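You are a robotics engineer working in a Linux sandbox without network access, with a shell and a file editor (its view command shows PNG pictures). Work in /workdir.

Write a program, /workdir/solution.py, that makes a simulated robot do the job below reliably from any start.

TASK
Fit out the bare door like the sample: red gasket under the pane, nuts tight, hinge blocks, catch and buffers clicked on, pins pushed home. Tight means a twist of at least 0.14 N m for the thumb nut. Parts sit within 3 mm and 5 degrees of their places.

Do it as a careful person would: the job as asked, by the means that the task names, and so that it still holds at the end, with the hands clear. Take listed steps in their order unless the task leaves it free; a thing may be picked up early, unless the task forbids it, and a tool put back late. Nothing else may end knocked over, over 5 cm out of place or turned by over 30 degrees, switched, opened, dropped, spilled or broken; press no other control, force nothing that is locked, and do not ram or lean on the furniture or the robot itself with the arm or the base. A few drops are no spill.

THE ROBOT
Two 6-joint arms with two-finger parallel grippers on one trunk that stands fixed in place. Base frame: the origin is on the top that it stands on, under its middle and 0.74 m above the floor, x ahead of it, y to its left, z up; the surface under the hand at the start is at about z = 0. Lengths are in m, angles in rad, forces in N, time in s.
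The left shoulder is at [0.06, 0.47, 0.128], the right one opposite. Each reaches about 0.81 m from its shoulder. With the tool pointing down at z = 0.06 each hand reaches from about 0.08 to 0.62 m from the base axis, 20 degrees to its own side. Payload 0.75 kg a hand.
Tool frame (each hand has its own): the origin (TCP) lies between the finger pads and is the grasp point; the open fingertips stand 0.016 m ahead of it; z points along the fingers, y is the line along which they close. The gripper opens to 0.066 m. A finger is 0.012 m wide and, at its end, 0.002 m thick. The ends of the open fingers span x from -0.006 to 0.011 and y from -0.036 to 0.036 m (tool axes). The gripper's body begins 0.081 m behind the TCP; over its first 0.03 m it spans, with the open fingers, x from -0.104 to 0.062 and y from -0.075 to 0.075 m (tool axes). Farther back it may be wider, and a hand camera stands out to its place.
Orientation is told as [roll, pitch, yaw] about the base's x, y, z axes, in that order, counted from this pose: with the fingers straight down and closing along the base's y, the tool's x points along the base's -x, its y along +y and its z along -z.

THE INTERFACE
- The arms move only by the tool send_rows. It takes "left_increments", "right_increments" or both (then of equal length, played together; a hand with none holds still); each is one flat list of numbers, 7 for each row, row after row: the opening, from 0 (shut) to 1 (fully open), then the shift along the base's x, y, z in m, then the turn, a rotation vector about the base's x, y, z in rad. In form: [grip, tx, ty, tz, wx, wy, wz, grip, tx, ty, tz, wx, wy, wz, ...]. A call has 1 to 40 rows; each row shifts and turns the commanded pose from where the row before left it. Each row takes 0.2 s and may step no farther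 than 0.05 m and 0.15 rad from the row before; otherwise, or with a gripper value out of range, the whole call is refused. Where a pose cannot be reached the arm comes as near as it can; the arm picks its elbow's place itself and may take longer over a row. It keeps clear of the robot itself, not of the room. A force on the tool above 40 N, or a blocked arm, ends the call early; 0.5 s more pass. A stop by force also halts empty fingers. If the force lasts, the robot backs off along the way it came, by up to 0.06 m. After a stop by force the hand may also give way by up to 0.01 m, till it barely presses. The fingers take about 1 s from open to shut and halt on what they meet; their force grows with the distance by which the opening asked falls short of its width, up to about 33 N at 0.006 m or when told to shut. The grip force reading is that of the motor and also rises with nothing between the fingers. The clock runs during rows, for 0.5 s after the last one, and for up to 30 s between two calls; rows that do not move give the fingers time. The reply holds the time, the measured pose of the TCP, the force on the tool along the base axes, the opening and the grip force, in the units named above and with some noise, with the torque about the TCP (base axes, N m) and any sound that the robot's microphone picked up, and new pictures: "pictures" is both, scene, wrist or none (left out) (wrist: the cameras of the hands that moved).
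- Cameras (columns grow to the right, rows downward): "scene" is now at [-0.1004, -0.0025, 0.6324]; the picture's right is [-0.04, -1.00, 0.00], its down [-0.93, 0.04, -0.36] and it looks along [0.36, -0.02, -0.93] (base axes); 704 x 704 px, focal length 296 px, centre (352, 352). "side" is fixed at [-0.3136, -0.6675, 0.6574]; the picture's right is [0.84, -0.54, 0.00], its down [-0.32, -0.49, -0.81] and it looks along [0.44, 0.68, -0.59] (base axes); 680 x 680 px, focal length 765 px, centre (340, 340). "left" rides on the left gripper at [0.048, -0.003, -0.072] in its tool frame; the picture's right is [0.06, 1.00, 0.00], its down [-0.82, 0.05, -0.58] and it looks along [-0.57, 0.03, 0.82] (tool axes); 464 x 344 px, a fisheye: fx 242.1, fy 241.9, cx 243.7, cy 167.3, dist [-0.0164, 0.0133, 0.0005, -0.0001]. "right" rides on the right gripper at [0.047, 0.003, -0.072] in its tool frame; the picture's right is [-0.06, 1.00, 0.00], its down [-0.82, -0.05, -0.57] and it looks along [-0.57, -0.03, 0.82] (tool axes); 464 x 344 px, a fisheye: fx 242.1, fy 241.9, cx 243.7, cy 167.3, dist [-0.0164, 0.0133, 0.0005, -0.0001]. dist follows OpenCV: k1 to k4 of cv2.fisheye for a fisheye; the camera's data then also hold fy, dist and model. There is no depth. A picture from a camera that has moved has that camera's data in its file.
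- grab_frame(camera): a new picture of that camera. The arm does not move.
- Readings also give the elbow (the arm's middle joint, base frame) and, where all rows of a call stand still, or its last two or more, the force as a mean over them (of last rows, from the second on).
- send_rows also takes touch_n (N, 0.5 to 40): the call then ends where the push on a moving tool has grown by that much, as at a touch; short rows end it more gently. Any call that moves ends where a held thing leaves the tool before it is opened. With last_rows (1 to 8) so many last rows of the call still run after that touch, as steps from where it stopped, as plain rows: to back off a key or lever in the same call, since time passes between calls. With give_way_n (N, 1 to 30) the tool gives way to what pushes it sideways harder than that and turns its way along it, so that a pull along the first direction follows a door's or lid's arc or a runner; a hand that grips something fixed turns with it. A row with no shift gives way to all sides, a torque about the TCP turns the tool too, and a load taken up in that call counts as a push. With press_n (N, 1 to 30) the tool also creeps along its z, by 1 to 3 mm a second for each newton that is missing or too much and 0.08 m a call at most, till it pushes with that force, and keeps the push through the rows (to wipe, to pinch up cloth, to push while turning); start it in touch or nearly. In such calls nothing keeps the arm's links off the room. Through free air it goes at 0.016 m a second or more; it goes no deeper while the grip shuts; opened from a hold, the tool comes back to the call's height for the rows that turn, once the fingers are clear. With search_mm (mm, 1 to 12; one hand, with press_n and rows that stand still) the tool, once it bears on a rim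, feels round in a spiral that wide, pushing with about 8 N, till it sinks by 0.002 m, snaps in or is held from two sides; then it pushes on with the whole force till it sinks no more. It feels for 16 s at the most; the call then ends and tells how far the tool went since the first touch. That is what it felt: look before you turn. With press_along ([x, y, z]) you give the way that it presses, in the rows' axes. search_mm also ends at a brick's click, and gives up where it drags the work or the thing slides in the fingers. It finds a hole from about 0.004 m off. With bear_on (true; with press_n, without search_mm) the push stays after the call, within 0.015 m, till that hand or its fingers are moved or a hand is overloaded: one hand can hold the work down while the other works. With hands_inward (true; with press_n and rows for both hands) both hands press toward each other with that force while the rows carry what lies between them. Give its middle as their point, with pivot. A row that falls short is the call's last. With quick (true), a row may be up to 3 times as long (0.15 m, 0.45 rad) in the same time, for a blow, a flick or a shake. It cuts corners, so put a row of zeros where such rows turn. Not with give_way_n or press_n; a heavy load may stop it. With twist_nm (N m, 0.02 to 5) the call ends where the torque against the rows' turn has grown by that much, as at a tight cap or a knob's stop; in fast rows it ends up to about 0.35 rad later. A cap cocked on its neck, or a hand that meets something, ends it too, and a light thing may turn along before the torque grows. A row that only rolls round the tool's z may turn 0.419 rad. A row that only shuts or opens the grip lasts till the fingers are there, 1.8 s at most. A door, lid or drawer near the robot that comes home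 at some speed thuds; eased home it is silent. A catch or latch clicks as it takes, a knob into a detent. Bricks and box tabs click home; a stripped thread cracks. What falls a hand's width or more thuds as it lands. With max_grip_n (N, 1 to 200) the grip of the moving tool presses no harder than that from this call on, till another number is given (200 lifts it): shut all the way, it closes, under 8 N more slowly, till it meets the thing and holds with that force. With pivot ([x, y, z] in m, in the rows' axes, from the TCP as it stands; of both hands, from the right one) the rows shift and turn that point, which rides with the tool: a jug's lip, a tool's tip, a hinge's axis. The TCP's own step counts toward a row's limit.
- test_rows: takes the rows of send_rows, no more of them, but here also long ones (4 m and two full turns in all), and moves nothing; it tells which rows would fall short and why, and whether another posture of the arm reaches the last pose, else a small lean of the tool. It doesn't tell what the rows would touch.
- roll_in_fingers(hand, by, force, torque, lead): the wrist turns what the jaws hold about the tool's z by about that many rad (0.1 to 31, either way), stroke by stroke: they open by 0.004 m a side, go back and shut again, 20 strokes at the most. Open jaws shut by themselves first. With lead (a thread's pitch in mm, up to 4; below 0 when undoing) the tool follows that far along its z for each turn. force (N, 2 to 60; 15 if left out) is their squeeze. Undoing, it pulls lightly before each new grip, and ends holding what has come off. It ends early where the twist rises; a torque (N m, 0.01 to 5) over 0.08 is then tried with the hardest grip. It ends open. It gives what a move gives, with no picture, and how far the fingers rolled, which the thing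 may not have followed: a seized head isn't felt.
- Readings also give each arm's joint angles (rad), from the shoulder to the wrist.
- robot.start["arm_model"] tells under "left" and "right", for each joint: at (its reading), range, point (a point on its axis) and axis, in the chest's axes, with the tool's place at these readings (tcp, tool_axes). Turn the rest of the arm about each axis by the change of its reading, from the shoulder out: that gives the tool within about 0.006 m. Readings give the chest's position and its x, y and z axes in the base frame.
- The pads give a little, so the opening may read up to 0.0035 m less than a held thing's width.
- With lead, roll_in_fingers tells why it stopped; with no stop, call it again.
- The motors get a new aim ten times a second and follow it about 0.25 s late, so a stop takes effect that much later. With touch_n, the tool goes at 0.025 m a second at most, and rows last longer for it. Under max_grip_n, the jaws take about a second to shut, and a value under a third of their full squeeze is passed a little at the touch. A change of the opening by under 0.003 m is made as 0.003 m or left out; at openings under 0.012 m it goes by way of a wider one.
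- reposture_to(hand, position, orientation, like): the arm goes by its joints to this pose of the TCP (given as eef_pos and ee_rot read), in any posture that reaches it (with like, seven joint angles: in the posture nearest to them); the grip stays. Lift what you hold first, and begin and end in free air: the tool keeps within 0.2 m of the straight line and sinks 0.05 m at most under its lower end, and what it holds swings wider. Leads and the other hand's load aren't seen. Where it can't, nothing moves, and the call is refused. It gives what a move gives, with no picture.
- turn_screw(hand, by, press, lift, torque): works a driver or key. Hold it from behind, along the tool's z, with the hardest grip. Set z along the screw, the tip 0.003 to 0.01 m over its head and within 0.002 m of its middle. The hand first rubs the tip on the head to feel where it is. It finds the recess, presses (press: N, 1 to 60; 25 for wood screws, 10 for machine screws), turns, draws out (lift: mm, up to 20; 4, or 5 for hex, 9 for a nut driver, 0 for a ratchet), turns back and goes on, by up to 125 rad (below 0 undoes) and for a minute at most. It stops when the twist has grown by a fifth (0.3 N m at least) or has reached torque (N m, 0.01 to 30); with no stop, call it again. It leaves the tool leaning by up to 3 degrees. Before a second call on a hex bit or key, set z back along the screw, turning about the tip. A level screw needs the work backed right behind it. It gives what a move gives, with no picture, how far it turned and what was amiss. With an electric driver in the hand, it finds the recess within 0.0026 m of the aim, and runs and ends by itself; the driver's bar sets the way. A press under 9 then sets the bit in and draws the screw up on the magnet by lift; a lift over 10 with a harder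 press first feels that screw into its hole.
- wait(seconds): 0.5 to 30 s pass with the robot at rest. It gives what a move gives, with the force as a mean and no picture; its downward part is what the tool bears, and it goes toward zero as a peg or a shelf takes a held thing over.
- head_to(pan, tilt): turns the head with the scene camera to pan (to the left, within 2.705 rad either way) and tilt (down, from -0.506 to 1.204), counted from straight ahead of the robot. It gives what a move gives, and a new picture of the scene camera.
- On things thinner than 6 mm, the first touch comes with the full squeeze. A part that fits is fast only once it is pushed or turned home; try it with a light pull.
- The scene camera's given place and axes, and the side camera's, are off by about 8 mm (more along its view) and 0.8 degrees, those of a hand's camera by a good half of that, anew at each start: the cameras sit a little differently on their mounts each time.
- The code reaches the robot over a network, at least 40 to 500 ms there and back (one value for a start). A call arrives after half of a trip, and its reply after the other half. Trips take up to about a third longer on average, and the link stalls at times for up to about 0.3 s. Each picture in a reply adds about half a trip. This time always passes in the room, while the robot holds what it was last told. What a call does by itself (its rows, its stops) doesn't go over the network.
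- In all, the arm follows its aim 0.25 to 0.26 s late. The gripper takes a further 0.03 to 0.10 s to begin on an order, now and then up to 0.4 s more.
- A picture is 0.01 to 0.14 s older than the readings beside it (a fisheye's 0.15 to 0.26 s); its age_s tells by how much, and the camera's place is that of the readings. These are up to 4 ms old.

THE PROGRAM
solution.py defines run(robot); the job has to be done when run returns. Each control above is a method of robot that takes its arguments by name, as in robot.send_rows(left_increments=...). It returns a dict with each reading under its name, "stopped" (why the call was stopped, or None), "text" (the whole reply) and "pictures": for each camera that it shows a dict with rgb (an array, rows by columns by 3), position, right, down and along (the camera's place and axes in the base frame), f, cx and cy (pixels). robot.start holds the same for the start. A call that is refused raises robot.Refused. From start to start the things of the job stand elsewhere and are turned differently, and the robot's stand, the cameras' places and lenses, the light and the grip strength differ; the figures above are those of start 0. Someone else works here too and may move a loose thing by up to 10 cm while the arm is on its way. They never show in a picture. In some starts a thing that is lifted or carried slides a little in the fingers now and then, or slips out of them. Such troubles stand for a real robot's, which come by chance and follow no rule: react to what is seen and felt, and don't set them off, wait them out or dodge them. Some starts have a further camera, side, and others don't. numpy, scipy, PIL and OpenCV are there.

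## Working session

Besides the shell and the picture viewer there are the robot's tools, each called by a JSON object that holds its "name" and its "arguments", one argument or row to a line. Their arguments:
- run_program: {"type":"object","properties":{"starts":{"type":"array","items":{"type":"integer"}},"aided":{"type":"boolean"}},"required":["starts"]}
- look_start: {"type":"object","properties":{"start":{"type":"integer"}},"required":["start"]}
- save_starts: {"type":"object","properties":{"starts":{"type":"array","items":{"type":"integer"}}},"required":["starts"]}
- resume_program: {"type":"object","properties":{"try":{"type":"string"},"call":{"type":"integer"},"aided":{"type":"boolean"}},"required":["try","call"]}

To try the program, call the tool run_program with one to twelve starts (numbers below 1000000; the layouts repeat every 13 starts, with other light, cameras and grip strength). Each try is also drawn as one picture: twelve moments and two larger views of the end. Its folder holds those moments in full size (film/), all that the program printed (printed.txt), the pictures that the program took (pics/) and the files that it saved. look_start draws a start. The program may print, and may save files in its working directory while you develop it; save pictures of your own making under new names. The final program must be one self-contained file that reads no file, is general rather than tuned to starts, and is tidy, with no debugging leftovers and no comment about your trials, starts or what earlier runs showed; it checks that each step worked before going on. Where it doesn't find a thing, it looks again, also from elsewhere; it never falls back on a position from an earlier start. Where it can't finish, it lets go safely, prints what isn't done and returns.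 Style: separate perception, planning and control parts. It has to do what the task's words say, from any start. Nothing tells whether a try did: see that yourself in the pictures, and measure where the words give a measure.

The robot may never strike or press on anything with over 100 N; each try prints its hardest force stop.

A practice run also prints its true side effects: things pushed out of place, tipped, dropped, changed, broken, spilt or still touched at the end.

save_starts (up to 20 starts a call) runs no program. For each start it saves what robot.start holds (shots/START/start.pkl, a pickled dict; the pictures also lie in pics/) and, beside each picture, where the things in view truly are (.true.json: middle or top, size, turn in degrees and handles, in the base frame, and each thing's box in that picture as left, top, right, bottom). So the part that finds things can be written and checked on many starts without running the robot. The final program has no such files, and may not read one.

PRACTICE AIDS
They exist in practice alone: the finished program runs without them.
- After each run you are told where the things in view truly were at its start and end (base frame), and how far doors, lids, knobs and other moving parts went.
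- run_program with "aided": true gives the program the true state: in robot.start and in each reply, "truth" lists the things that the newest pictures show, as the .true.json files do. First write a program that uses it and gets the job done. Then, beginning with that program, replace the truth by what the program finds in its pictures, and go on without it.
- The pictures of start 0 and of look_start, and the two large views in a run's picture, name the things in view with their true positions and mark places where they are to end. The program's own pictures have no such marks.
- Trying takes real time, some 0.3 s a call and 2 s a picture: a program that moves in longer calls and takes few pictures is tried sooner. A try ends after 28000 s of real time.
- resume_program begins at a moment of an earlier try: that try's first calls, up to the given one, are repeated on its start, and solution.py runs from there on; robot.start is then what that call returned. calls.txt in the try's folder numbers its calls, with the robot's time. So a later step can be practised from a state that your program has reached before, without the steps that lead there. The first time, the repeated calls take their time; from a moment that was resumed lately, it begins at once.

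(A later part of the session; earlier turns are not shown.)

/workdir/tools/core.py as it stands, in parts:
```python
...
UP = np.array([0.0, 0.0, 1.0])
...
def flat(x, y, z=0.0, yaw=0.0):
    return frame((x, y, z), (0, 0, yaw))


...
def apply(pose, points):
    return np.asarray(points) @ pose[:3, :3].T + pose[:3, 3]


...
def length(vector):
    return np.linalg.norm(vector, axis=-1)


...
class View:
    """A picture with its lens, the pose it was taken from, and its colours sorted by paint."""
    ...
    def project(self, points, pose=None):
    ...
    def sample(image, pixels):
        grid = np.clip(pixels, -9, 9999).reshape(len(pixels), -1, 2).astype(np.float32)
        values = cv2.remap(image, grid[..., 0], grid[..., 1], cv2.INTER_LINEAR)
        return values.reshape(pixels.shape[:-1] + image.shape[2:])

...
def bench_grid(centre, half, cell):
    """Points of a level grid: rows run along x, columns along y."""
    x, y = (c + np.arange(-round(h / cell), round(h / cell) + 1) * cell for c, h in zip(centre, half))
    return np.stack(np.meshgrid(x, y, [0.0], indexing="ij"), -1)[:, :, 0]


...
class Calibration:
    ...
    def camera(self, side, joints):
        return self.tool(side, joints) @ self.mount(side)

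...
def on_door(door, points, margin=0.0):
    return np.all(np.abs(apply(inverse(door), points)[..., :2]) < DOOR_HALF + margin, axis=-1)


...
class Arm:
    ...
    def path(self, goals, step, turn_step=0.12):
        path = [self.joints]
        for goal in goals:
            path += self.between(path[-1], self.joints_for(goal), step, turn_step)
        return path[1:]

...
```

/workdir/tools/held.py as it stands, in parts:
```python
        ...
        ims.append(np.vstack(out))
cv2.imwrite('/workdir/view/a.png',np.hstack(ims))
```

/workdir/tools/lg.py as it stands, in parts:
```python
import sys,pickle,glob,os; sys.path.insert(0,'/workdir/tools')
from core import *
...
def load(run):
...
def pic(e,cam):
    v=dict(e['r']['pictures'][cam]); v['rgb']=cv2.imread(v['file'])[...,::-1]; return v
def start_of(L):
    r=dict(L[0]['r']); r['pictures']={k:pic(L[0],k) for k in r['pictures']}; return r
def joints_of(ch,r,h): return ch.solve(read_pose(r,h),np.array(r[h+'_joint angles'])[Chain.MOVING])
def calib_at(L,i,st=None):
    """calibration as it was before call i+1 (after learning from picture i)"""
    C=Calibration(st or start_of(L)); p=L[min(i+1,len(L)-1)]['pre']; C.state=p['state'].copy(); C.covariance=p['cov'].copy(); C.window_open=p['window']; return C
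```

```bash
cd /workdir; for r in 011_start27 013_start40 016_start44 017_start41 017_start46 017_start48 017_start50 018_start47; do echo "== $r"; awk '/TAKE.*(glazing)/{exit} /TAKE/{p=1} p' runs/$r/notes.txt | grep -v "> send\|door ok\|lower\|dip" | cut -c1-150 | head -42; done
```

```text
== 011_start27
[41 102s] TAKE left gasket [ 233.3  346.8   16.0]
[43 108s]   locate gasket wood sur 1 share 1.01 65/65 15/13 66/66 30/30 [ 0.3 -0.4 -0.0  0.0  0.0 -1.5]
[44 108s]   grasp turn 180 lean 0.0 crowd 0.04 1
[45 111s]   locate gasket wood sur 0 share 1.00 65/65 8/8 66/66 30/30 [-0.1 -0.5  0.0  0.0  0.0 -2.0]
[48 116s]   gripped w 35.0 miss [ 0.0 -0.5  0.9 -1.9 -2.1 -7.9] F [ 1.5 -0.7  1.1]
[49 118s] TROUBLE the left hand was stopped: stopped in row 3 (left hand): the held thing left the tool; the commanded pose is now the measured one
[50 120s]   held | NONE  | sur 127 share 0.38 [ -4.7  -2.2  -0.1   0.8 -14.7   1.5] w 33.5
[51 120s] PLACE left gasket at (0, 0) mm on the door
[53 126s]   held | NONE  | NONE  w 33.5
[53 126s] TROUBLE the gasket has left the hand
[54 127s] TAKE left gasket [ 193.3   76.8    0.0]
[57 132s] TROUBLE the gasket is not where it was seen
[59 138s] TAKE left gasket [ 237.7  343.8   16.0]
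[61 146s]   locate gasket wood sur 0 share 1.00 66/66 30/30 66/66 30/30 [ 0.1 -0.2 -0.0  0.0  0.0 -0.8]
[62 146s]   grasp turn 180 lean 0.0 crowd 0.00 1
[63 148s]   locate gasket wood sur 0 share 1.00 65/65 5/5 66/66 30/30 [ 0.1 -0.8  0.0  0.0  0.0 -1.7]
[66 153s]   gripped w 34.4 miss [ 1.3  0.2  1.3 -1.8 -3.5 12.7] F [ 0.9 -0.9  0.4]
[67 155s]   held | sur 1 share 1.00 [-0.2 -0.3  0.2 -3.4  4.8  5.9] | sur 1 share 0.99 [-0.1 -0.3  0.3 -3.2  5.2  6.0] w 34.4
[68 155s] PLACE left gasket at (0, 0) mm on the door
[70 161s]   held | sur 1 share 1.01 [-0.1  0.0  0.1 -1.2 -4.6  0.2] | sur 0 share 1.01 [-1.3  0.0 -0.7 -1.4 -9.9  0.1] w 34.4
[71 163s]   held | sur 1 share 1.00 [-0.1  0.0  0.2 -0.5 -3.4 -0.1] | sur 0 share 0.99 [-0.7  0.0 -0.0 -0.5 -6.0 -0.1] w 34.4
[74 168s]   gasket at [ 0.7  0.7  1.9] F [-0.3 -0.1  4.0]
[76 172s]   SEATED sur 0 share 0.95 63/66 30/30 65/66 24/30 [-0.8 -0.5  0.2 -9.2  8.5 -1.1]
[76 172s] TAKE left pane [ 316.7  345.1   16.0]
[78 176s]   locate pane wood sur 0 share 0.92 65/66 23/30 66/66 22/30 [-0.1 -0.2  0.0  0.0  0.0  0.3]
[79 176s]   grasp turn 180 lean 0.0 crowd 0.04 1
[80 179s]   locate pane wood sur 1 share 0.92 65/65 9/7 66/66 14/30 [ 0.4 -0.4  0.0  0.0  0.0  0.2]
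[83 183s]   gripped w 51.2 miss [ 0.5  0.5  0.9  1.6 -0.6 -3.4] F [ 2.1 -0.7  5.5]
[84 185s]   held | sur 1 share 0.90 [-0.8 -0.3  0.0 -1.0 -3.3 -1.4] | sur 0 share 0.89 [-0.8 -0.3  0.0 -1.2 -3.6 -1.4] w 51.2
[85 185s] PLACE left pane at (0, 0) mm on the door
[87 192s] TROUBLE the left hand was stopped: stopped in row 22 (left hand): the held thing left the tool; the commanded pose is now the measured one
[88 193s]   held | NONE  | NONE  w 0.0
[88 193s] TAKE left pane [ 196.5   77.0    0.0]
[90 195s]   locate pane steel sur 0 share 0.88 63/66 30/30 66/66 9/30 [ 0.2 -0.1  0.0  0.0  0.0  6.7]
[91 195s]   grasp turn 180 lean 0.0 crowd 0.00 1
[92 198s]   locate pane steel sur 7 share 0.83 64/64 66/66 3/30 [-0.1 -1.3  0.0  0.0  0.0 -0.9]
[95 203s]   gripped w 51.2 miss [-0.2 -0.4  0.6  6.4  0.0  5.6] F [ 0.7 -0.7  4.7]
[96 205s]   held | sur 7 share 0.73 [ -0.5   0.3   2.5   2.3 -11.0  -3.8] | sur 2 share 0.62 [ -4.0   0.3   1.9   5.2 -16.2  -4.1] w 51.2
[97 205s] PLACE left pane at (0, 0) mm on the door
[99 208s]   held | sur 12 share 0.69 [ -0.2   0.2   0.5  -1.8 -11.5  -2.8] | sur 4 share 0.74 [-1.2  0.2  3.6  5.1 -4.2 -2.7] w 51.2
[100 210s]   held | sur 13 share 0.81 [ -0.3   0.0   0.6  -1.1 -10.6  -1.3] | sur 3 share 0.86 [-1.0  0.0  3.2  7.9 -3.5 -1.1] w 51.2
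[103 214s]   enter [ 0.0  0.0] at [-0.3 -0.3  0.4] tilt [ 0.6  6.6 -1.9] F [-1.7 -0.5  5.2]
== 013_start40
[42 91s] TAKE left gasket [ 232.5  346.2   16.0]
[44 97s]   locate gasket wood sur 1 share 1.00 60/60 62/62 30/30 [ 0.2  2.8 -0.0  0.0  0.0 -3.4]
[45 97s]   grasp turn 180 lean 0.0 crowd 0.04 1
[46 99s]   locate gasket wood sur 1 share 1.00 60/60 62/62 30/30 [-0.1 -1.0 -0.0  0.0  0.0  0.7]
[49 104s]   gripped w 33.1 miss [ 1.1 -0.6  1.3 -8.0 -6.5  1.5] F [ 0.6  0.8  1.1]
[50 105s]   held | sur 1 share 0.99 [ 0.2 -0.4 -0.1 -4.9  2.6 -2.8] | sur 1 share 0.99 [ 0.5 -0.4  0.1 -4.9  3.8 -2.8] w 33.1
[51 105s] PLACE left gasket at (0, 0) mm on the door
[53 110s]   held | sur 1 share 1.01 [-0.0  0.0  0.0 -1.8 -3.5  0.7] | sur 0 share 0.99 [-0.6  0.0 -0.4 -2.0 -7.2  0.8] w 33.1
[54 112s]   held | sur 1 share 1.01 [ 0.1  0.0 -0.1 -0.9 -3.4  0.5] | sur 0 share 1.00 [ 0.0  0.0 -0.3 -1.0 -4.5  0.5] w 33.1
[57 116s]   gasket at [ 0.2 -0.8  2.0] F [-0.2 -0.2  1.6]
[59 124s]   door REJECTED NONE [ 0.0  0.0  0.0  0.0  0.0  0.0]
[59 124s]   search door 0.17 [ 38.0 -60.0   0.0   0.0   0.0   0.0]
[59 124s]   door REJECTED sur 2 share 0.26 0/42 51/52 0/106 [ 0.0  0.0  0.0  0.0  0.0  0.0]
[60 129s]   search door 0.23 [ 10.0 -24.0   0.0   0.0   0.0 279.3]
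[60 129s]   door REJECTED sur 8 share 0.30 64/64 0/51 0/49 0/47 [ 0.0  0.0  0.0  0.0  0.0  0.0]
[62 133s] scene door 0.20393726 [ 276.0 -142.0] -117.0
[63 139s]   search door 0.13 [ -60.0   58.0    0.0    0.0    0.0 -279.3]
[65 144s] scene door 0.5139413 [ 268.0    6.0] -45.0
[66 150s]   search door 0.33 [-2.0  6.0  0.0  0.0  0.0  0.0]
[67 155s]   SEATED sur 37 share 0.72 57/68 30/30 1/2 0/22 [  2.2  -9.7   3.2  -6.9  28.4 -88.5]
[68 158s]   door REJECTED sur 0 share 0.27 0/69 58/105 0/44 [ 0.0  0.0  0.0  0.0  0.0  0.0]
[68 158s]   search door 0.27 [ 32.0 -32.0   0.0   0.0   0.0   0.0]
[68 158s]   door REJECTED sur 0 share 0.23 0/69 0/1 58/124 0/61 [ 0.0  0.0  0.0  0.0  0.0  0.0]
[69 162s]   search door 0.25 [-28.0  26.0   0.0   0.0   0.0   0.0]
[69 162s]   door REJECTED sur 0 share 0.38 0/41 6/6 78/124 0/52 [ 0.0  0.0  0.0  0.0  0.0  0.0]
[71 166s] scene door 0.51765525 [ 268.0    6.0] -45.0
[72 172s]   search door 0.28 [ 20.0 -26.0   0.0   0.0   0.0   0.0]
[73 174s]   door REJECTED sur 20 share 0.16 0/69 0/35 46/124 0/56 [ 0.0  0.0  0.0  0.0  0.0  0.0]
[73 174s]   SEATED sur 13 share 0.33 54/68 0/30 0/2 0/35 0/30 [ -0.3  -6.5  -0.4   8.4   3.0 -44.3]
[73 174s] TROUBLE it does not lie in its place
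[74 178s] TAKE right gasket [293.3 -37.3   1.6]
[76 185s]   locate gasket steel NONE [ 0.0  0.0  0.0  0.0 -0.0  0.0]
[80 189s] TROUBLE the gasket is not where it was seen
[84 202s]   locate gasket steel sur 3 share 0.56 66/68 17/30 2/2 0/66 25/30 [-2.3 -0.2  0.0  0.0  0.0 -4.9]
[85 208s] TAKE left gasket [ 238.2   22.3    2.0]
[87 213s]   locate gasket steel sur 0 share 0.34 54/62 0/65 0/30 [ -0.1  -0.1  -0.0   0.0   0.0 -50.3]
[89 216s] TROUBLE the gasket is not where it was seen
[93 227s]   locate gasket steel sur 2 share 0.56 66/68 18/30 2/2 0/66 24/30 [-1.8  0.0  0.0  0.0  0.0 16.5]
[94 233s] TAKE left gasket [ 239.1   22.8    2.0]
[96 238s]   locate gasket steel sur 2 share 0.39 52/61 9/65 0/30 [  1.0   0.8   0.0   0.0   0.0 -49.2]
[98 241s] TROUBLE the gasket is not where it was seen
[102 252s]   locate gasket steel sur 2 share 0.56 66/68 17/30 2/2 0/66 25/30 [-1.6 -0.1  0.0  0.0  0.0  8.0]
== 016_start44
[43 96s] TAKE left gasket [ 164.7  234.3   16.0]
[45 103s]   locate gasket wood sur 1 share 0.99 64/64 6/8 66/66 30/30 [-0.8  1.4 -0.0  0.0  0.0  1.6]
[46 103s]   grasp turn 180 lean 0.0 crowd 0.02 1
[47 105s]   locate gasket wood sur 1 share 1.00 60/60 62/62 30/30 [-0.1  0.5 -0.0  0.0  0.0 -1.1]
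[51 111s]   gripped w 32.5 miss [ 1.1 -2.6  2.8 -7.6 -4.7  3.3] F [ 0.2 -1.5  3.3]
[52 113s]   held | sur 1 share 0.99 [ 0.4 -0.2  0.3 -3.5  3.3  2.1] | sur 1 share 1.00 [ 1.3 -0.2  1.0 -3.6  7.6  1.7] w 32.5
[53 113s] PLACE left gasket at (0, 0) mm on the door
[55 119s]   held | sur 1 share 1.00 [-0.1  0.0  0.2 -1.1 -3.3  0.7] | sur 0 share 1.00 [-0.7  0.0  0.0 -1.3 -6.2  1.0] w 32.5
[56 121s]   held | sur 1 share 1.00 [-0.0  0.0  0.1 -1.0 -4.3  0.3] | sur 0 share 1.00 [-0.1  0.0  0.2 -1.0 -5.4  0.3] w 32.5
[59 125s]   gasket at [ 0.9 -0.8  5.6] F [-2.2  3.2  1.0]
[61 129s]   SEATED sur 0 share 0.98 62/64 62/62 29/30 [-0.5 -0.6 -0.4 -4.4 15.2  0.4]
[61 129s] TAKE left pane [ 248.8  235.9   16.0]
[63 133s]   locate pane wood sur 0 share 0.72 25/60 63/63 22/30 [ -0.5   2.0  -0.0   0.0   0.0 -15.7]
[64 133s]   grasp turn 180 lean 0.0 crowd 0.05 1
[65 135s]   locate pane wood sur 0 share 0.84 49/60 63/63 16/30 [-0.1 -0.6 -0.0  0.0  0.0  0.2]
[68 140s]   gripped w 50.8 miss [-0.9 -2.3  2.0 -1.8 -4.6  8.5] F [-1.6 -0.4  2.3]
[69 142s]   held | sur 1 share 0.85 [ 0.6 -0.2 -0.3 -1.0 -8.2  2.5] | sur 0 share 0.85 [ 0.7 -0.2 -0.2 -1.1 -7.8  2.4] w 50.8
[70 142s] PLACE left pane at (0, 0) mm on the door
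[72 147s]   held | sur 13 share 0.96 [-0.6  0.0  0.4 -4.1  8.4 -1.5] | sur 1 share 0.96 [-2.6  0.0 -0.2 -5.2  2.5 -1.4] w 50.8
[73 149s]   held | sur 2 share 0.98 [-0.3 -0.0  0.2  1.6 -0.4  0.6] | sur 0 share 0.98 [-1.4 -0.0 -0.4  1.4 -4.7  0.8] w 50.8
[76 154s]   enter [ 0.0  0.0] at [-0.2 -0.2  3.3] tilt [ 2.9 -1.2  1.3] F [-0.9  6.4 14.6]
[77 155s]   held | sur 2 share 1.02 [-0.2  0.0  0.2 -1.1 -1.8  0.1] | sur 0 share 0.99 [-1.1  0.0 -0.2 -1.4 -5.1  0.1] w 50.8
[79 158s]   enter [ 0.0  0.0] at [ 1.4 -0.0  2.5] tilt [ 9.2  2.5  2.4] F [ 1.3 -0.9  5.0]
[82 163s]   SEATED sur 4 share 0.96 65/65 63/63 23/30 [  3.2   0.4   0.6  -0.1 -37.1   0.1]
[83 167s]   SEATED sur 4 share 0.98 66/66 33/33 66/69 0/1 [  2.7   1.2  -0.9 -11.3 -36.0   0.0]
[83 167s] TROUBLE it does not lie in its place
[84 172s] TAKE right pane [160.8 -28.0   5.1]
[86 177s]   locate pane steel sur 0 share 0.77 66/66 29/63 28/30 [-0.2  0.3 -0.0 -0.0 -0.0 -1.5]
[87 177s]   grasp turn 180 lean 0.0 crowd 0.00 1
[88 180s]   locate pane steel sur 3 share 0.86 65/65 43/62 27/30 [-0.4 -0.3 -0.0  0.0 -0.0  3.6]
[91 184s]   gripped w 50.8 miss [ 0.4  1.2  1.3  7.5  1.2 -5.3] F [ 0.5  0.5  5.4]
[92 186s]   held | sur 4 share 0.98 [-0.8  0.0  1.5  4.4 -7.8 -6.3] | sur 1 share 0.98 [-0.6  0.0  1.8  4.5 -6.6 -6.3] w 50.8
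[93 186s] PLACE right pane at (0, 0) mm on the door
[95 188s]   held | sur 0 share 0.97 [-0.0 -0.0  0.1  1.4 -0.5  0.1] | sur 0 share 0.97 [ 0.3 -0.0  0.4  1.7  1.2  0.2] w 50.8
[96 191s]   held | sur 0 share 0.95 [-0.0 -0.0  0.1  1.6 -0.4 -0.1] | sur 0 share 0.95 [ 0.4 -0.0  0.5  1.7  1.4 -0.0] w 50.8
[99 195s]   enter [ 0.0  0.0] at [-0.3 -0.1  0.9] tilt [ 0.5  0.4 -0.4] F [ 0.1 -5.3  9.5]
[102 200s]   SEATED sur 0 share 0.86 66/66 45/64 26/30 [ 0.5  0.3 -0.5 -1.2 -1.1 -1.5]
== 017_start41
[43 89s] TAKE left gasket [ 184.5  266.9   16.0]
[45 96s]   locate gasket wood sur 1 share 1.00 61/61 63/63 30/30 [ 0.1  2.7  0.0  0.0  0.0 -7.9]
[46 96s]   grasp turn 180 lean 0.0 crowd 0.04 1
[47 98s]   locate gasket wood sur 1 share 1.00 62/62 63/63 30/30 [-0.4  0.3  0.0  0.0  0.0  0.4]
[50 102s]   gripped w 31.2 miss [-0.6  0.6  3.1  2.6 -2.6  4.3] F [-2.3 -0.1  3.4]
[51 104s]   held | sur 0 share 0.99 [ 0.5 -0.0  0.2  0.5 -4.7  1.8] | sur 0 share 0.99 [ 1.6 -0.0  1.1  0.5  0.0  1.8] w 31.2
[52 104s] PLACE left gasket at (0, 0) mm on the door
[54 108s]   held | sur 0 share 0.99 [-0.1 -0.0  0.1 -0.3  1.4  0.2] | sur 0 share 0.99 [ 0.3 -0.0  0.5 -0.5  3.2  0.2] w 31.2
[55 110s]   held | sur 1 share 0.99 [-0.1 -0.0  0.2 -1.1 -2.5  0.2] | sur 0 share 1.00 [ 0.4 -0.0  0.9 -1.2 -0.3  0.2] w 31.2
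[58 114s]   gasket at [ 0.7 -0.5  4.4] F [-0.3  0.3  0.8]
[59 120s]   CAUGHT w 35.4 [  0.6  -0.3   1.7  -5.1   2.9 -11.6]
[61 123s] TROUBLE the left hand was stopped: stopped in row 2 (left hand): the held thing left the tool; the commanded pose is now the measured one
[66 136s]   locate gasket steel sur 0 share 0.98 53/56 30/30 2/2 66/66 13/13 [-0.5 -0.8  0.0  0.0  0.0  0.2]
[67 141s] TAKE left gasket [ 184.5   15.5    2.0]
[69 147s]   locate gasket steel sur 0 share 0.96 64/64 66/66 24/30 [-0.8  0.8 -0.0  0.0  0.0 -4.5]
[70 147s]   grasp turn 180 lean 0.0 crowd 0.00 1
[71 149s]   locate gasket steel sur 0 share 0.95 62/62 58/63 27/30 [ 0.0 -0.2  0.0  0.0  0.0  0.2]
[77 157s]   gripped w 27.7 miss [ 0.3  1.5 -1.1  3.6  5.0 -0.6] F [ 0.0 -2.9 -0.5]
[78 159s]   held | NONE  | sur 13 share 0.54 [ -1.0  -0.6 -13.9   0.1  75.7   4.3] w 32.8
[79 159s] PLACE left gasket at (0, 0) mm on the door
[81 160s]   held | sur 28 share 0.23 [-0.0  0.4 -0.1 -0.2  4.7 24.4] | sur 29 share 0.56 [ 3.0 -0.9 -8.3  1.1 82.7 11.7] w 32.8
[82 162s]   held | NONE  | sur 8 share 0.49 [  0.7   0.1  10.9   0.0  70.5   1.9] w 32.8
[85 166s]   gasket at [-0.4 -0.9  4.4] F [-2.5  3.0  5.0]
[86 172s]   CAUGHT w 33.2 [-0.8 -0.4 -0.7 -0.6 -8.8 -3.1]
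[89 180s]   CAUGHT w 31.7 [-0.6  1.4 -4.9  4.3  5.4  2.7]
[93 186s]   SEATED sur 18 share 1.00 66/66 30/30 66/66 30/30 [  5.6   0.4   3.8   8.8 -77.1   0.4]
[94 188s]   SEATED sur 20 share 0.99 66/66 32/32 2/2 42/43 20/20 [  6.7   0.6   3.4  -4.3 -75.5   1.0]
[94 188s] TROUBLE it does not lie in its place
[94 188s] TAKE left gasket [ 186.8   11.2    5.4]
[96 190s]   locate gasket steel sur 0 share 1.00 66/66 16/16 66/66 30/30 [ 0.1 -1.3  0.0  0.0  0.0 -6.8]
[97 190s]   grasp turn 0 lean 0.0 crowd 0.00 1
[98 192s]   locate gasket steel sur 0 share 0.97 62/63 58/61 30/30 [-0.5  1.3 -0.0 -0.0  0.0  4.8]
[101 197s]   gripped w 27.7 miss [ 0.7 -0.3  0.7 -5.2  8.4 -0.0] F [ 0.2  1.1  2.2]
[102 198s]   held | sur 5 share 1.00 [  1.1   0.1   1.6  -4.8 -10.9  -2.4] | sur 1 share 1.00 [  0.8   0.1   1.9  -4.9 -12.0  -2.3] w 33.2
[103 198s] PLACE left gasket at (0, 0) mm on the door
[105 200s]   held | sur 1 share 1.00 [ 0.1 -0.0  0.1 -3.6  3.0  1.2] | sur 1 share 1.00 [-0.0 -0.0  0.4 -3.9  3.1  1.2] w 33.2
[106 202s]   held | sur 3 share 1.00 [ 0.2 -0.0  0.3 -0.2  4.4  0.3] | sur 0 share 1.00 [-0.3 -0.0  1.1 -0.4  2.8  0.2] w 33.2
[109 206s]   gasket at [-0.8 -0.1  5.5] F [-1.5  1.9  1.7]
[111 209s]   SEATED sur 0 share 0.99 66/66 12/12 66/66 28/30 [-0.7  0.2 -0.3  3.6  1.6  5.3]
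[111 209s] TAKE left pane [ 266.0  255.0   16.0]
[113 213s]   locate pane wood sur 1 share 0.95 59/59 61/61 22/30 [ 0.5  3.6 -0.0  0.0  0.0 -7.4]
[114 213s]   grasp turn 180 lean 0.0 crowd 0.04 1
== 017_start46
[68 132s] TAKE left gasket [ 203.8  304.5   16.0]
[70 136s]   locate gasket wood sur 0 share 1.00 64/64 4/4 66/66 30/30 [-0.0  0.4  0.0  0.0  0.0 -4.8]
[71 136s]   grasp turn 180 lean 0.0 crowd 0.00 1
[72 138s]   locate gasket wood sur 0 share 1.00 63/63 65/65 30/30 [ 0.4 -0.7  0.0  0.0  0.0  0.8]
[75 141s]   gripped w 34.2 miss [ 0.6 -0.8  1.3 -3.1 -2.3  0.4] F [ 0.5  1.1  2.4]
[76 143s]   held | sur 0 share 0.99 [ 0.5  0.0 -0.1 -0.0  0.8 -0.7] | sur 0 share 1.00 [ 1.1  0.0  0.4  0.1  3.5 -0.9] w 34.2
[77 143s] PLACE left gasket at (0, 0) mm on the door
[79 146s] TROUBLE the left hand was stopped: stopped in row 6 (left hand): the held thing left the tool; the commanded pose is now the measured one
[80 147s]   held | sur 21 share 0.20 [-0.0  0.4 -0.1 -0.1  4.3 20.9] | sur 15 share 0.43 [ -2.6  -0.6  -5.3  -0.0 164.2  -6.8] w 32.7
[81 147s] PLACE left gasket at (0, 0) mm on the door
[83 151s]   held | NONE  | NONE  w 32.7
[83 151s] TROUBLE the gasket has left the hand
[84 153s] TAKE left gasket [ 212.6   54.3    0.0]
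[86 154s]   locate gasket mat NONE [ 0.0  0.0  0.0  0.0  0.0  0.0]
[88 157s] TROUBLE the gasket is not where it was seen
[90 163s] TAKE left gasket [ 207.1  277.2   16.0]
[92 168s]   locate gasket wood sur 14 share 0.76 56/64 14/19 36/66 30/30 [-0.8  1.3 -0.0  0.0  0.0 -3.2]
[93 168s]   grasp turn 180 lean 0.0 crowd 0.05 1
[94 170s]   locate gasket wood sur 5 share 0.64 64/64 0/6 12/66 30/30 [  0.8  -4.3   0.0   0.0   0.0 -24.1]
[97 174s]   gripped w 34.2 miss [ 0.5 -1.0  0.7 -1.9  4.2 -6.8] F [ 0.6 -0.7  3.1]
[98 176s]   held | sur 51 share 0.97 [  3.4  -0.0  -2.9   0.7 111.6   1.4] | sur 4 share 0.99 [  6.6   0.1  -0.6   0.9 129.6   0.1] w 34.2
[98 176s]   SLID
[99 176s] PLACE left gasket at (0, 0) mm on the door
[101 181s]   held | sur 1 share 0.99 [-0.1  0.0  0.1 -0.2 -3.8 -0.7] | sur 0 share 0.99 [-0.3  0.0  0.2 -0.2 -6.4 -0.5] w 34.2
[102 182s]   held | sur 0 share 0.99 [ 0.0 -0.0  0.0  3.1 -1.7  0.7] | sur 0 share 1.00 [ 0.3  0.0  0.4  3.2 -1.0  0.8] w 34.2
[105 186s]   gasket at [ 0.9  0.2  2.9] F [ 0.8  0.3  2.7]
[108 190s]   SEATED sur 0 share 0.99 62/63 61/61 30/30 [-0.8 -0.2 -0.0 -8.6  4.5 -1.9]
[108 190s] TAKE left pane [ 288.1  321.9   16.0]
[112 194s]   locate pane wood sur 0 share 0.84 38/63 65/65 30/30 [-0.3  0.3  0.0  0.0  0.0 -3.6]
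[113 194s]   grasp turn 180 lean 0.0 crowd 0.00 1
[114 196s]   locate pane wood sur 0 share 0.75 29/63 65/65 25/30 [ 0.2 -0.6  0.0  0.0  0.0 -2.4]
[117 200s]   gripped w 50.9 miss [ 1.9 -0.3  1.1 -2.9 -0.3  6.8] F [ 0.9 -0.8  5.7]
[118 201s]   held | sur 1 share 0.77 [-0.8  0.1 -0.4 -2.5 -0.3  3.5] | sur 1 share 0.77 [-1.7  0.1 -1.2 -2.8 -4.7  3.6] w 50.9
[119 201s] PLACE left pane at (0, 0) mm on the door
[121 206s]   held | sur 1 share 0.79 [-0.1  0.0 -0.0 -3.6  0.1  3.7] | sur 2 share 0.79 [-1.5  0.0 -1.3 -3.9 -6.3  4.0] w 50.9
[122 208s]   held | sur 2 share 0.81 [-0.1  0.1  0.1 -3.2 -1.4  4.2] | sur 2 share 0.80 [-1.8  0.0 -1.2 -3.7 -9.4  5.0] w 50.9
[125 212s]   enter [ 0.0  0.0] at [ 0.5 -0.3  0.2] tilt [ 0.8  1.5 -1.4] F [-0.8  1.1 12.4]
[128 216s]   SEATED sur 1 share 0.79 65/65 30/63 30/30 [ 0.4  0.5 -0.2  6.9 24.5  7.3]
== 017_start48
[42 94s] TAKE left gasket [ 220.5  358.3   16.0]
[44 101s]   locate gasket wood sur 0 share 0.99 65/65 4/5 66/66 30/30 [-0.6  0.6  0.0  0.0  0.0 -3.8]
[45 101s]   grasp turn 180 lean 0.0 crowd 0.05 1
[46 103s]   locate gasket wood sur 0 share 1.00 62/62 63/63 30/30 [ 0.2 -0.1  0.0  0.0  0.0  0.6]
[50 109s]   gripped w 33.4 miss [  2.5  -1.4   3.4  -2.6 -12.7  -1.1] F [-0.9 -1.4  2.0]
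[51 111s]   held | sur 0 share 1.00 [ 0.1 -0.0  0.3 -2.5  1.6 -3.8] | sur 0 share 0.99 [ 0.6 -0.0  0.7 -2.6  3.6 -3.9] w 33.4
[52 111s] PLACE left gasket at (0, 0) mm on the door
[54 117s] TROUBLE the left hand was stopped: stopped in row 21 (left hand): the held thing left the tool; the commanded pose is now the measured one
[55 119s]   held | sur 16 share 0.99 [ 0.6  0.0 -0.8 -3.3 -0.9  0.4] | sur 1 share 1.00 [ 0.6  0.0 -2.1 -5.2 -1.9  0.1] w 33.4
[56 119s] PLACE left gasket at (0, 0) mm on the door
[58 121s]   held | sur 6 share 1.01 [ 0.3  0.0 -0.5 -2.1  2.7 -0.9] | sur 0 share 1.00 [-0.2 -0.0 -1.7 -2.6  1.0 -1.0] w 33.4
[59 123s]   held | sur 1 share 0.99 [ 0.1 -0.0 -0.2 -1.6 -4.0  0.4] | sur 0 share 0.99 [-0.3 -0.0 -0.7 -2.0 -6.8  0.5] w 33.4
[62 127s]   gasket at [ 0.1 -1.1  6.5] F [ 0.1 -1.2  2.2]
[64 131s]   SEATED sur 0 share 0.97 65/65 63/63 26/30 [-0.1  0.5  0.0  5.8  6.6  1.6]
[64 131s] TAKE left pane [ 303.1  349.3   16.0]
[66 135s]   locate pane wood sur 0 share 0.94 64/64 65/65 21/30 [ 0.1  0.1  0.0  0.0  0.0 -0.3]
[67 135s]   grasp turn 180 lean 0.0 crowd 0.05 1
[68 137s]   locate pane wood sur 0 share 0.90 62/62 64/64 14/30 [-0.0  0.0  0.0  0.0  0.0  0.4]
[71 142s]   gripped w 50.9 miss [ 1.2 -0.6  2.1 -1.8 -1.0 -0.1] F [-0.1  0.7  3.6]
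[72 143s]   held | sur 0 share 0.91 [-0.4 -0.0 -0.1  1.6 -4.3 -3.9] | sur 0 share 0.90 [-0.9 -0.0 -0.4  1.7 -6.4 -4.0] w 50.9
[73 143s] PLACE left pane at (0, 0) mm on the door
[75 150s]   held | NONE  | sur 3 share 0.80 [-0.3 -0.0 -7.3  0.9 -2.8 -0.3] w 50.9
[76 151s]   held | NONE  | sur 3 share 0.82 [-0.0 -0.0 -7.2 -1.5 -5.3  0.3] w 50.9
[76 151s]   SLID
[78 154s]   enter [ 0.0  0.0] at [-0.5  0.4  2.7] tilt [-1.1  1.7  3.0] F [ 1.0  0.5  1.8]
[81 159s]   SEATED sur 0 share 0.79 66/66 3/2 39/64 20/30 [-0.3 -0.4 -0.2 -6.4  9.0 -2.4]
== 017_start50
[43 105s] TAKE left gasket [ 194.6  310.0   16.0]
[45 110s]   locate gasket wood sur 1 share 1.00 62/62 64/64 30/30 [-0.8  1.3 -0.0  0.0  0.0 -4.8]
[46 110s]   grasp turn 180 lean 0.0 crowd 0.02 1
[47 113s]   locate gasket wood sur 0 share 1.00 57/57 59/59 30/30 [-0.1 -0.2 -0.0  0.0  0.0  0.4]
[50 118s]   gripped w 28.0 miss [  1.4  -2.2   2.1  -9.7  -5.7 -10.0] F [ 0.6 -1.1  3.3]
[51 120s] TROUBLE the left hand was stopped: stopped in row 1 (left hand): the held thing left the tool; the commanded pose is now the measured one
[52 122s]   held | sur 20 share 0.24 [-0.0  0.7 -0.3 -0.1  2.7 11.8] | sur 12 share 0.54 [ 0.8 -0.4 -9.5  0.4 17.3  5.3] w 32.5
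[53 122s] PLACE left gasket at (0, 0) mm on the door
[55 128s]   held | NONE  | NONE  w 32.5
[55 128s] TROUBLE the gasket has left the hand
[56 130s] TAKE left gasket [ 163.5   46.7    0.0]
[58 132s]   locate gasket mat NONE [ 0.0  0.0  0.0  0.0  0.0 -0.0]
[60 135s] TROUBLE the gasket is not where it was seen
[62 140s] TAKE left gasket [ 195.2  309.8   16.0]
[64 146s]   locate gasket wood sur 1 share 1.00 59/59 61/61 30/30 [-1.7  3.2  0.0  0.0  0.0 -7.2]
[65 146s]   grasp turn 180 lean 0.0 crowd 0.00 1
[66 149s]   locate gasket wood sur 0 share 1.00 60/60 62/62 30/30 [ 0.3 -0.5  0.0  0.0  0.0 -1.3]
[69 154s]   gripped w 28.3 miss [ 0.3 -0.6 -0.1 -8.3  5.0  2.4] F [-1.0  0.0  2.7]
[70 156s] TROUBLE the left hand was stopped: stopped in row 2 (left hand): the held thing left the tool; the commanded pose is now the measured one
[71 158s]   held | sur 1 share 0.98 [-0.0 -0.1  0.1  1.7  1.7 -0.6] | sur 0 share 1.00 [ 0.8 -0.1  0.8  1.8  5.6 -0.7] w 32.8
[72 158s] PLACE left gasket at (0, 0) mm on the door
[74 164s]   held | sur 0 share 0.98 [-0.1 -0.0  0.1  2.1 -0.5  0.7] | sur 0 share 1.00 [ 0.4  0.0  0.6  2.1  1.6  0.7] w 32.8
[75 166s]   held | sur 0 share 0.99 [ 0.0 -0.0  0.1 -0.1 -2.2  0.1] | sur 0 share 0.99 [ 0.7  0.0  0.6  0.1  0.4  0.1] w 32.8
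[78 171s]   gasket at [ 0.1  0.4  3.0] F [-0.5  0.4  1.6]
[80 175s]   SEATED sur 0 share 0.97 61/61 56/59 29/30 [ -0.7   0.6  -0.1 -11.9   5.5   2.3]
[80 175s] TAKE left pane [ 268.1  351.8   16.0]
[82 180s]   locate pane wood sur 0 share 0.99 60/61 62/62 30/30 [-1.2  1.8 -0.0  0.0  0.0 -0.5]
[83 180s]   grasp turn 180 lean 0.0 crowd 0.01 1
[84 182s]   locate pane wood sur 0 share 1.00 59/59 61/61 30/30 [ 0.4 -0.0 -0.0  0.0  0.0 -0.3]
[87 188s]   gripped w 51.0 miss [ 0.9 -0.5  0.4 -8.4 -6.3 13.6] F [-1.1  0.4  0.6]
[88 190s]   held | sur 2 share 1.01 [-0.5 -0.1 -0.0 -4.2 -7.7 17.7] | sur 2 share 1.00 [ -0.9  -0.1  -0.3  -4.2 -10.1  17.9] w 51.0
[89 190s] PLACE left pane at (0, 0) mm on the door
[91 197s]   held | sur 0 share 0.74 [ 0.0 -0.0 -0.1 -0.2  0.5 -0.7] | sur 0 share 0.74 [ 0.1 -0.0 -0.2 -1.0  0.9 -0.9] w 51.0
[92 199s]   held | sur 0 share 0.71 [-0.0 -0.0 -0.0  0.6  1.1 -1.3] | sur 0 share 0.71 [-0.5 -0.0 -0.1  0.4 -3.1  0.2] w 51.0
[94 202s]   enter [ 0.0  0.0] at [-0.6 -0.2  2.1] tilt [ 0.0  2.3  0.8] F [ 1.2 -0.5  1.3]
[98 208s]   SEATED sur 0 share 0.80 63/63 35/62 26/30 [-0.7 -0.4 -0.5 -2.2  3.5 -3.4]
== 018_start47
[41 87s] TAKE left gasket [ 193.1  298.8   16.0]
[43 94s]   locate gasket wood sur 0 share 1.00 66/66 30/30 66/66 30/30 [ 0.1 -0.7 -0.0  0.0  0.0 -3.2]
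[44 94s]   grasp turn 180 lean 0.0 crowd 0.05 1
[45 96s]   locate gasket wood sur 1 share 1.00 64/64 66/66 30/30 [-0.1 -0.5 -0.0  0.0  0.0  0.4]
[48 100s]   gripped w 34.3 miss [ 0.4 -1.9 -0.1  1.9 -2.4 -0.5] F [ 0.8  0.3  3.3]
[49 102s]   held | sur 1 share 0.99 [-0.0 -0.2 -0.6 -3.8  1.0  7.2] | sur 1 share 0.99 [-0.1 -0.3 -0.6 -3.8  0.9  7.1] w 34.3
[50 102s] PLACE left gasket at (0, 0) mm on the door
[52 107s]   held | sur 1 share 0.99 [-0.0  0.1  0.1 -2.0 -2.7 -0.2] | sur 0 share 0.99 [ 0.0  0.1  0.4 -2.5 -3.0 -0.3] w 34.3
[53 109s]   held | sur 1 share 0.98 [ 0.0  0.0  0.1 -1.0 -4.7 -0.4] | sur 0 share 0.98 [ 0.1  0.0  0.2 -1.1 -5.6 -0.4] w 34.3
[56 113s]   gasket at [-0.0 -0.3  2.8] F [ 0.5 -0.8  2.1]
[58 116s]   SEATED sur 1 share 0.98 66/66 30/30 66/66 26/30 [ -0.5  -0.2  -0.4 -16.0  10.1  -0.7]
[58 116s] TAKE left pane [ 272.4  272.0   16.0]
[60 120s]   locate pane wood sur 0 share 0.92 63/66 21/17 60/66 21/30 [-0.0 -0.1  0.0  0.0  0.0 -5.5]
[61 120s]   grasp turn 180 lean 0.0 crowd 0.02 1
[62 122s]   locate pane wood sur 0 share 0.85 65/65 8/7 50/66 19/30 [ 0.2 -0.6  0.0  0.0  0.0  0.3]
[65 126s]   gripped w 51.1 miss [ -1.3  -1.6   0.3   0.8  -3.2 -12.1] F [ 0.8 -1.3  4.8]
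[66 127s]   held | sur 1 share 0.80 [ -0.1  -0.2   0.5  -1.9  -3.3 -12.3] | sur 1 share 0.81 [ -0.1  -0.2   0.6  -2.0  -3.2 -12.4] w 51.1
[67 127s] PLACE left pane at (0, 0) mm on the door
[69 131s] TROUBLE the left hand was stopped: stopped in row 12 (left hand): the held thing left the tool; the commanded pose is now the measured one
[70 132s]   held | NONE  | sur 11 share 0.38 [   2.6   -0.1  -10.3   -0.3 -298.6    1.0] w 0.0
[70 132s] TROUBLE the pane has left the hand
[70 132s] TAKE left pane [ 232.5  155.2    0.0]
[72 134s]   locate pane mat sur 3 share 0.97 61/63 58/59 28/30 [  1.7   4.2   0.0   0.0   0.0  10.5]
[73 134s]   grasp turn 180 lean 0.0 crowd 0.00 1
[74 136s]   locate pane mat sur 0 share 0.38 58/63 0/65 2/30 [ -0.2   2.6   0.0   0.0   0.0 -10.5]
[76 138s]   locate pane mat sur 3 share 0.70 60/66 0/30 66/66 9/30 [  2.2   1.1   0.0   0.0   0.0  13.4]
[77 138s]   grasp turn 180 lean 0.0 crowd 0.00 1
[78 141s]   locate pane mat sur 8 share 0.33 0/60 49/61 1/30 [  3.8   6.9   0.0   0.0   0.0  12.6]
[80 142s]   locate pane mat sur 4 share 0.78 58/66 16/30 66/66 10/30 [ 0.9  3.1  0.0  0.0  0.0 -1.5]
[81 142s]   grasp turn 180 lean 0.0 crowd 0.00 1
[82 145s]   locate pane mat sur 11 share 0.35 11/59 39/61 2/30 [ 4.1  8.4  0.0  0.0  0.0  9.5]
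[84 147s]   locate pane wood sur 6 share 0.86 49/66 29/30 66/66 21/30 [ 0.2  0.3  0.0  0.0  0.0  8.6]
[85 147s]   grasp turn 180 lean 0.0 crowd 0.00 1
[86 149s]   locate pane wood sur 2 share 0.73 27/66 11/11 66/66 23/30 [-0.7 -1.7  0.0  0.0  0.0 17.3]
[91 155s]   gripped w 51.1 miss [  0.4  -1.4   0.3  -5.1 -14.8  -0.6] F [-3.0  2.5  0.7]
[92 157s]   held | sur 36 share 0.84 [  0.8  -0.1  -3.1   0.2  95.2 -38.6] | sur 5 share 0.84 [  0.7  -0.2  -3.7   0.6  96.9 -38.7] w 51.1
[92 157s]   SLID
[93 157s] PLACE left pane at (0, 0) mm on the door
[95 160s]   held | sur 1 share 0.86 [-0.2  0.0  0.1  4.3  3.7 -0.2] | sur 0 share 0.87 [-0.1  0.0  0.2  5.9  4.7 -0.3] w 51.1
[96 162s]   held | sur 0 share 0.86 [-0.0  0.0  0.0  3.2 -1.4  0.1] | sur 0 share 0.86 [ 0.0  0.0  0.1  4.7 -1.6 -0.0] w 51.1
[99 166s]   enter [ 0.0  0.0] at [-0.3 -0.4  0.8] tilt [ 1.6 -0.1  2.7] F [-0.3 -1.7  0.5]
[103 170s]   SEATED sur 0 share 0.85 51/66 27/30 56/66 30/30 [-0.2 -0.1 -1.1 -3.5  3.4 -0.7]
```

```bash
cd /workdir; cat > tools/moves.py <<'EOF'
"""loose things that changed place while no hand held them"""
from lg import *
names=('window gasket','laser window pane','glazing bar','thumb nut','hinge block','hinge pin','catch','buffer')
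tot=0
for d in sorted(glob.glob('/workdir/runs/0*_start*')):
    run=os.path.basename(d)
    if run[:3]<'009' or (len(sys.argv)>1 and run[:3] not in sys.argv[1:]): continue
    L=load(run); out=[]; known={}
    tot+=1
    for e in L:
        r=e['r']
        if not r.get('truth'): continue
        for x in r['truth']:
            if 'sample' in x['name'] or not any(n in x['name'] for n in names): continue
            c=np.array(x['centre'])
            door=[y for y in r['truth'] if 'bare' in y['name']]
            if c[2]>0.024: continue
            if door:
                dd=flat(*door[0]['centre'][:2],0,np.radians(door[0]['yaw']))
                if on_door(dd,c,0.0): continue
            k=known.setdefault(x['name'],[])
            if not any(length(c[:2]-p[:2])<0.02 for p in k):
                if e['n']>3 and k and ('buffer' not in x['name'] or len(k)>=4): out.append('%d:%s %s t%s [%s]'%(e['n'],x['name'],np.round(c*1e3).astype(int).tolist(),x.get('tilt'),e.get('tag')))
                k.append(c)
    if out: print(run,len(L),'; '.join(out)[:300])
print(tot)
EOF
./py tools/moves.py
```

```text
009_start2 262 38:window gasket [194, 166, 14] t6 [place gasket]
010_start2 221 111:glazing bar [108, 177, 12] t9 [place glazing bar]
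011_start27 978 535:thumb nut [18, -22, 7] t0 [take thumb nut]
012_start26 909 234:thumb nut [13, -192, 7] t0 [take thumb nut]
016_start49 972 461:thumb nut [84, -232, 7] t0 [take thumb nut]
017_start42 351 103:glazing bar [51, 175, 4] t0 [take glazing bar]
017_start46 459 79:window gasket [212, 275, 18] t10 [place gasket]
017_start49 348 87:glazing bar [-27, 265, 4] t0 [take glazing bar]
017_start53 367 167:hinge block [179, -88, 16] t0 [take hinge block]
018_start26 312 101:glazing bar [82, 293, 5] t4 [take glazing bar]
018_start45 487 127:hinge block [190, -119, 9] t90 [take hinge block]
018_start47 321 69:laser window pane [228, 185, 16] t6 [place pane]
018_start50 328 106:glazing bar [99, 343, 4] t0 [take glazing bar]
018_start53 172 53:window gasket [214, 278, 13] t11 [place gasket]
65
```

```bash
cd /workdir; cat > /tmp/g1.py <<'EOF'
import sys; sys.path.insert(0,'/workdir/tools')
from lg import *
L=load('018_start43'); st=start_of(L)
ims=[]
for n in (72,70):
    i=[k for k,e in enumerate(L) if e['n']==n][0]; e=L[i]
    C=calib_at(L,i,st); j=joints_of(C.chains['left'],e['r'],'left')
    v=View(pic(e,'left')); v.pose=C.camera('left',j)
    door=C.door
    # rectified view in door frame at z=6 and 2
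    for z in (0.006,):
        g=bench_grid((-0.05,0),(0.085,0.075),0.00025)+UP*z
        im=View.sample(v.rgb,v.project(apply(door,g))).astype(np.uint8)[...,::-1].copy()
        for u in np.arange(-0.13,0.04,0.01):
            r=int(round((u+0.135)/0.00025)); cv2.line(im,(0,r),(12,r),(255,0,0),1); cv2.putText(im,'%d'%round(u*1e3),(14,r+4),0,0.35,(255,0,0),1)
        for w in np.arange(-0.07,0.071,0.01):
            c=int(round((w+0.075)/0.00025)); cv2.line(im,(c,0),(c,12),(255,0,0),1); cv2.putText(im,'%d'%round(w*1e3),(c-8,24),0,0.35,(255,0,0),1)
        ims.append(im)
cv2.imwrite('/workdir/view/a.png',np.hstack(ims))
EOF
./py /tmp/g1.py
```

```text
(no output)
```

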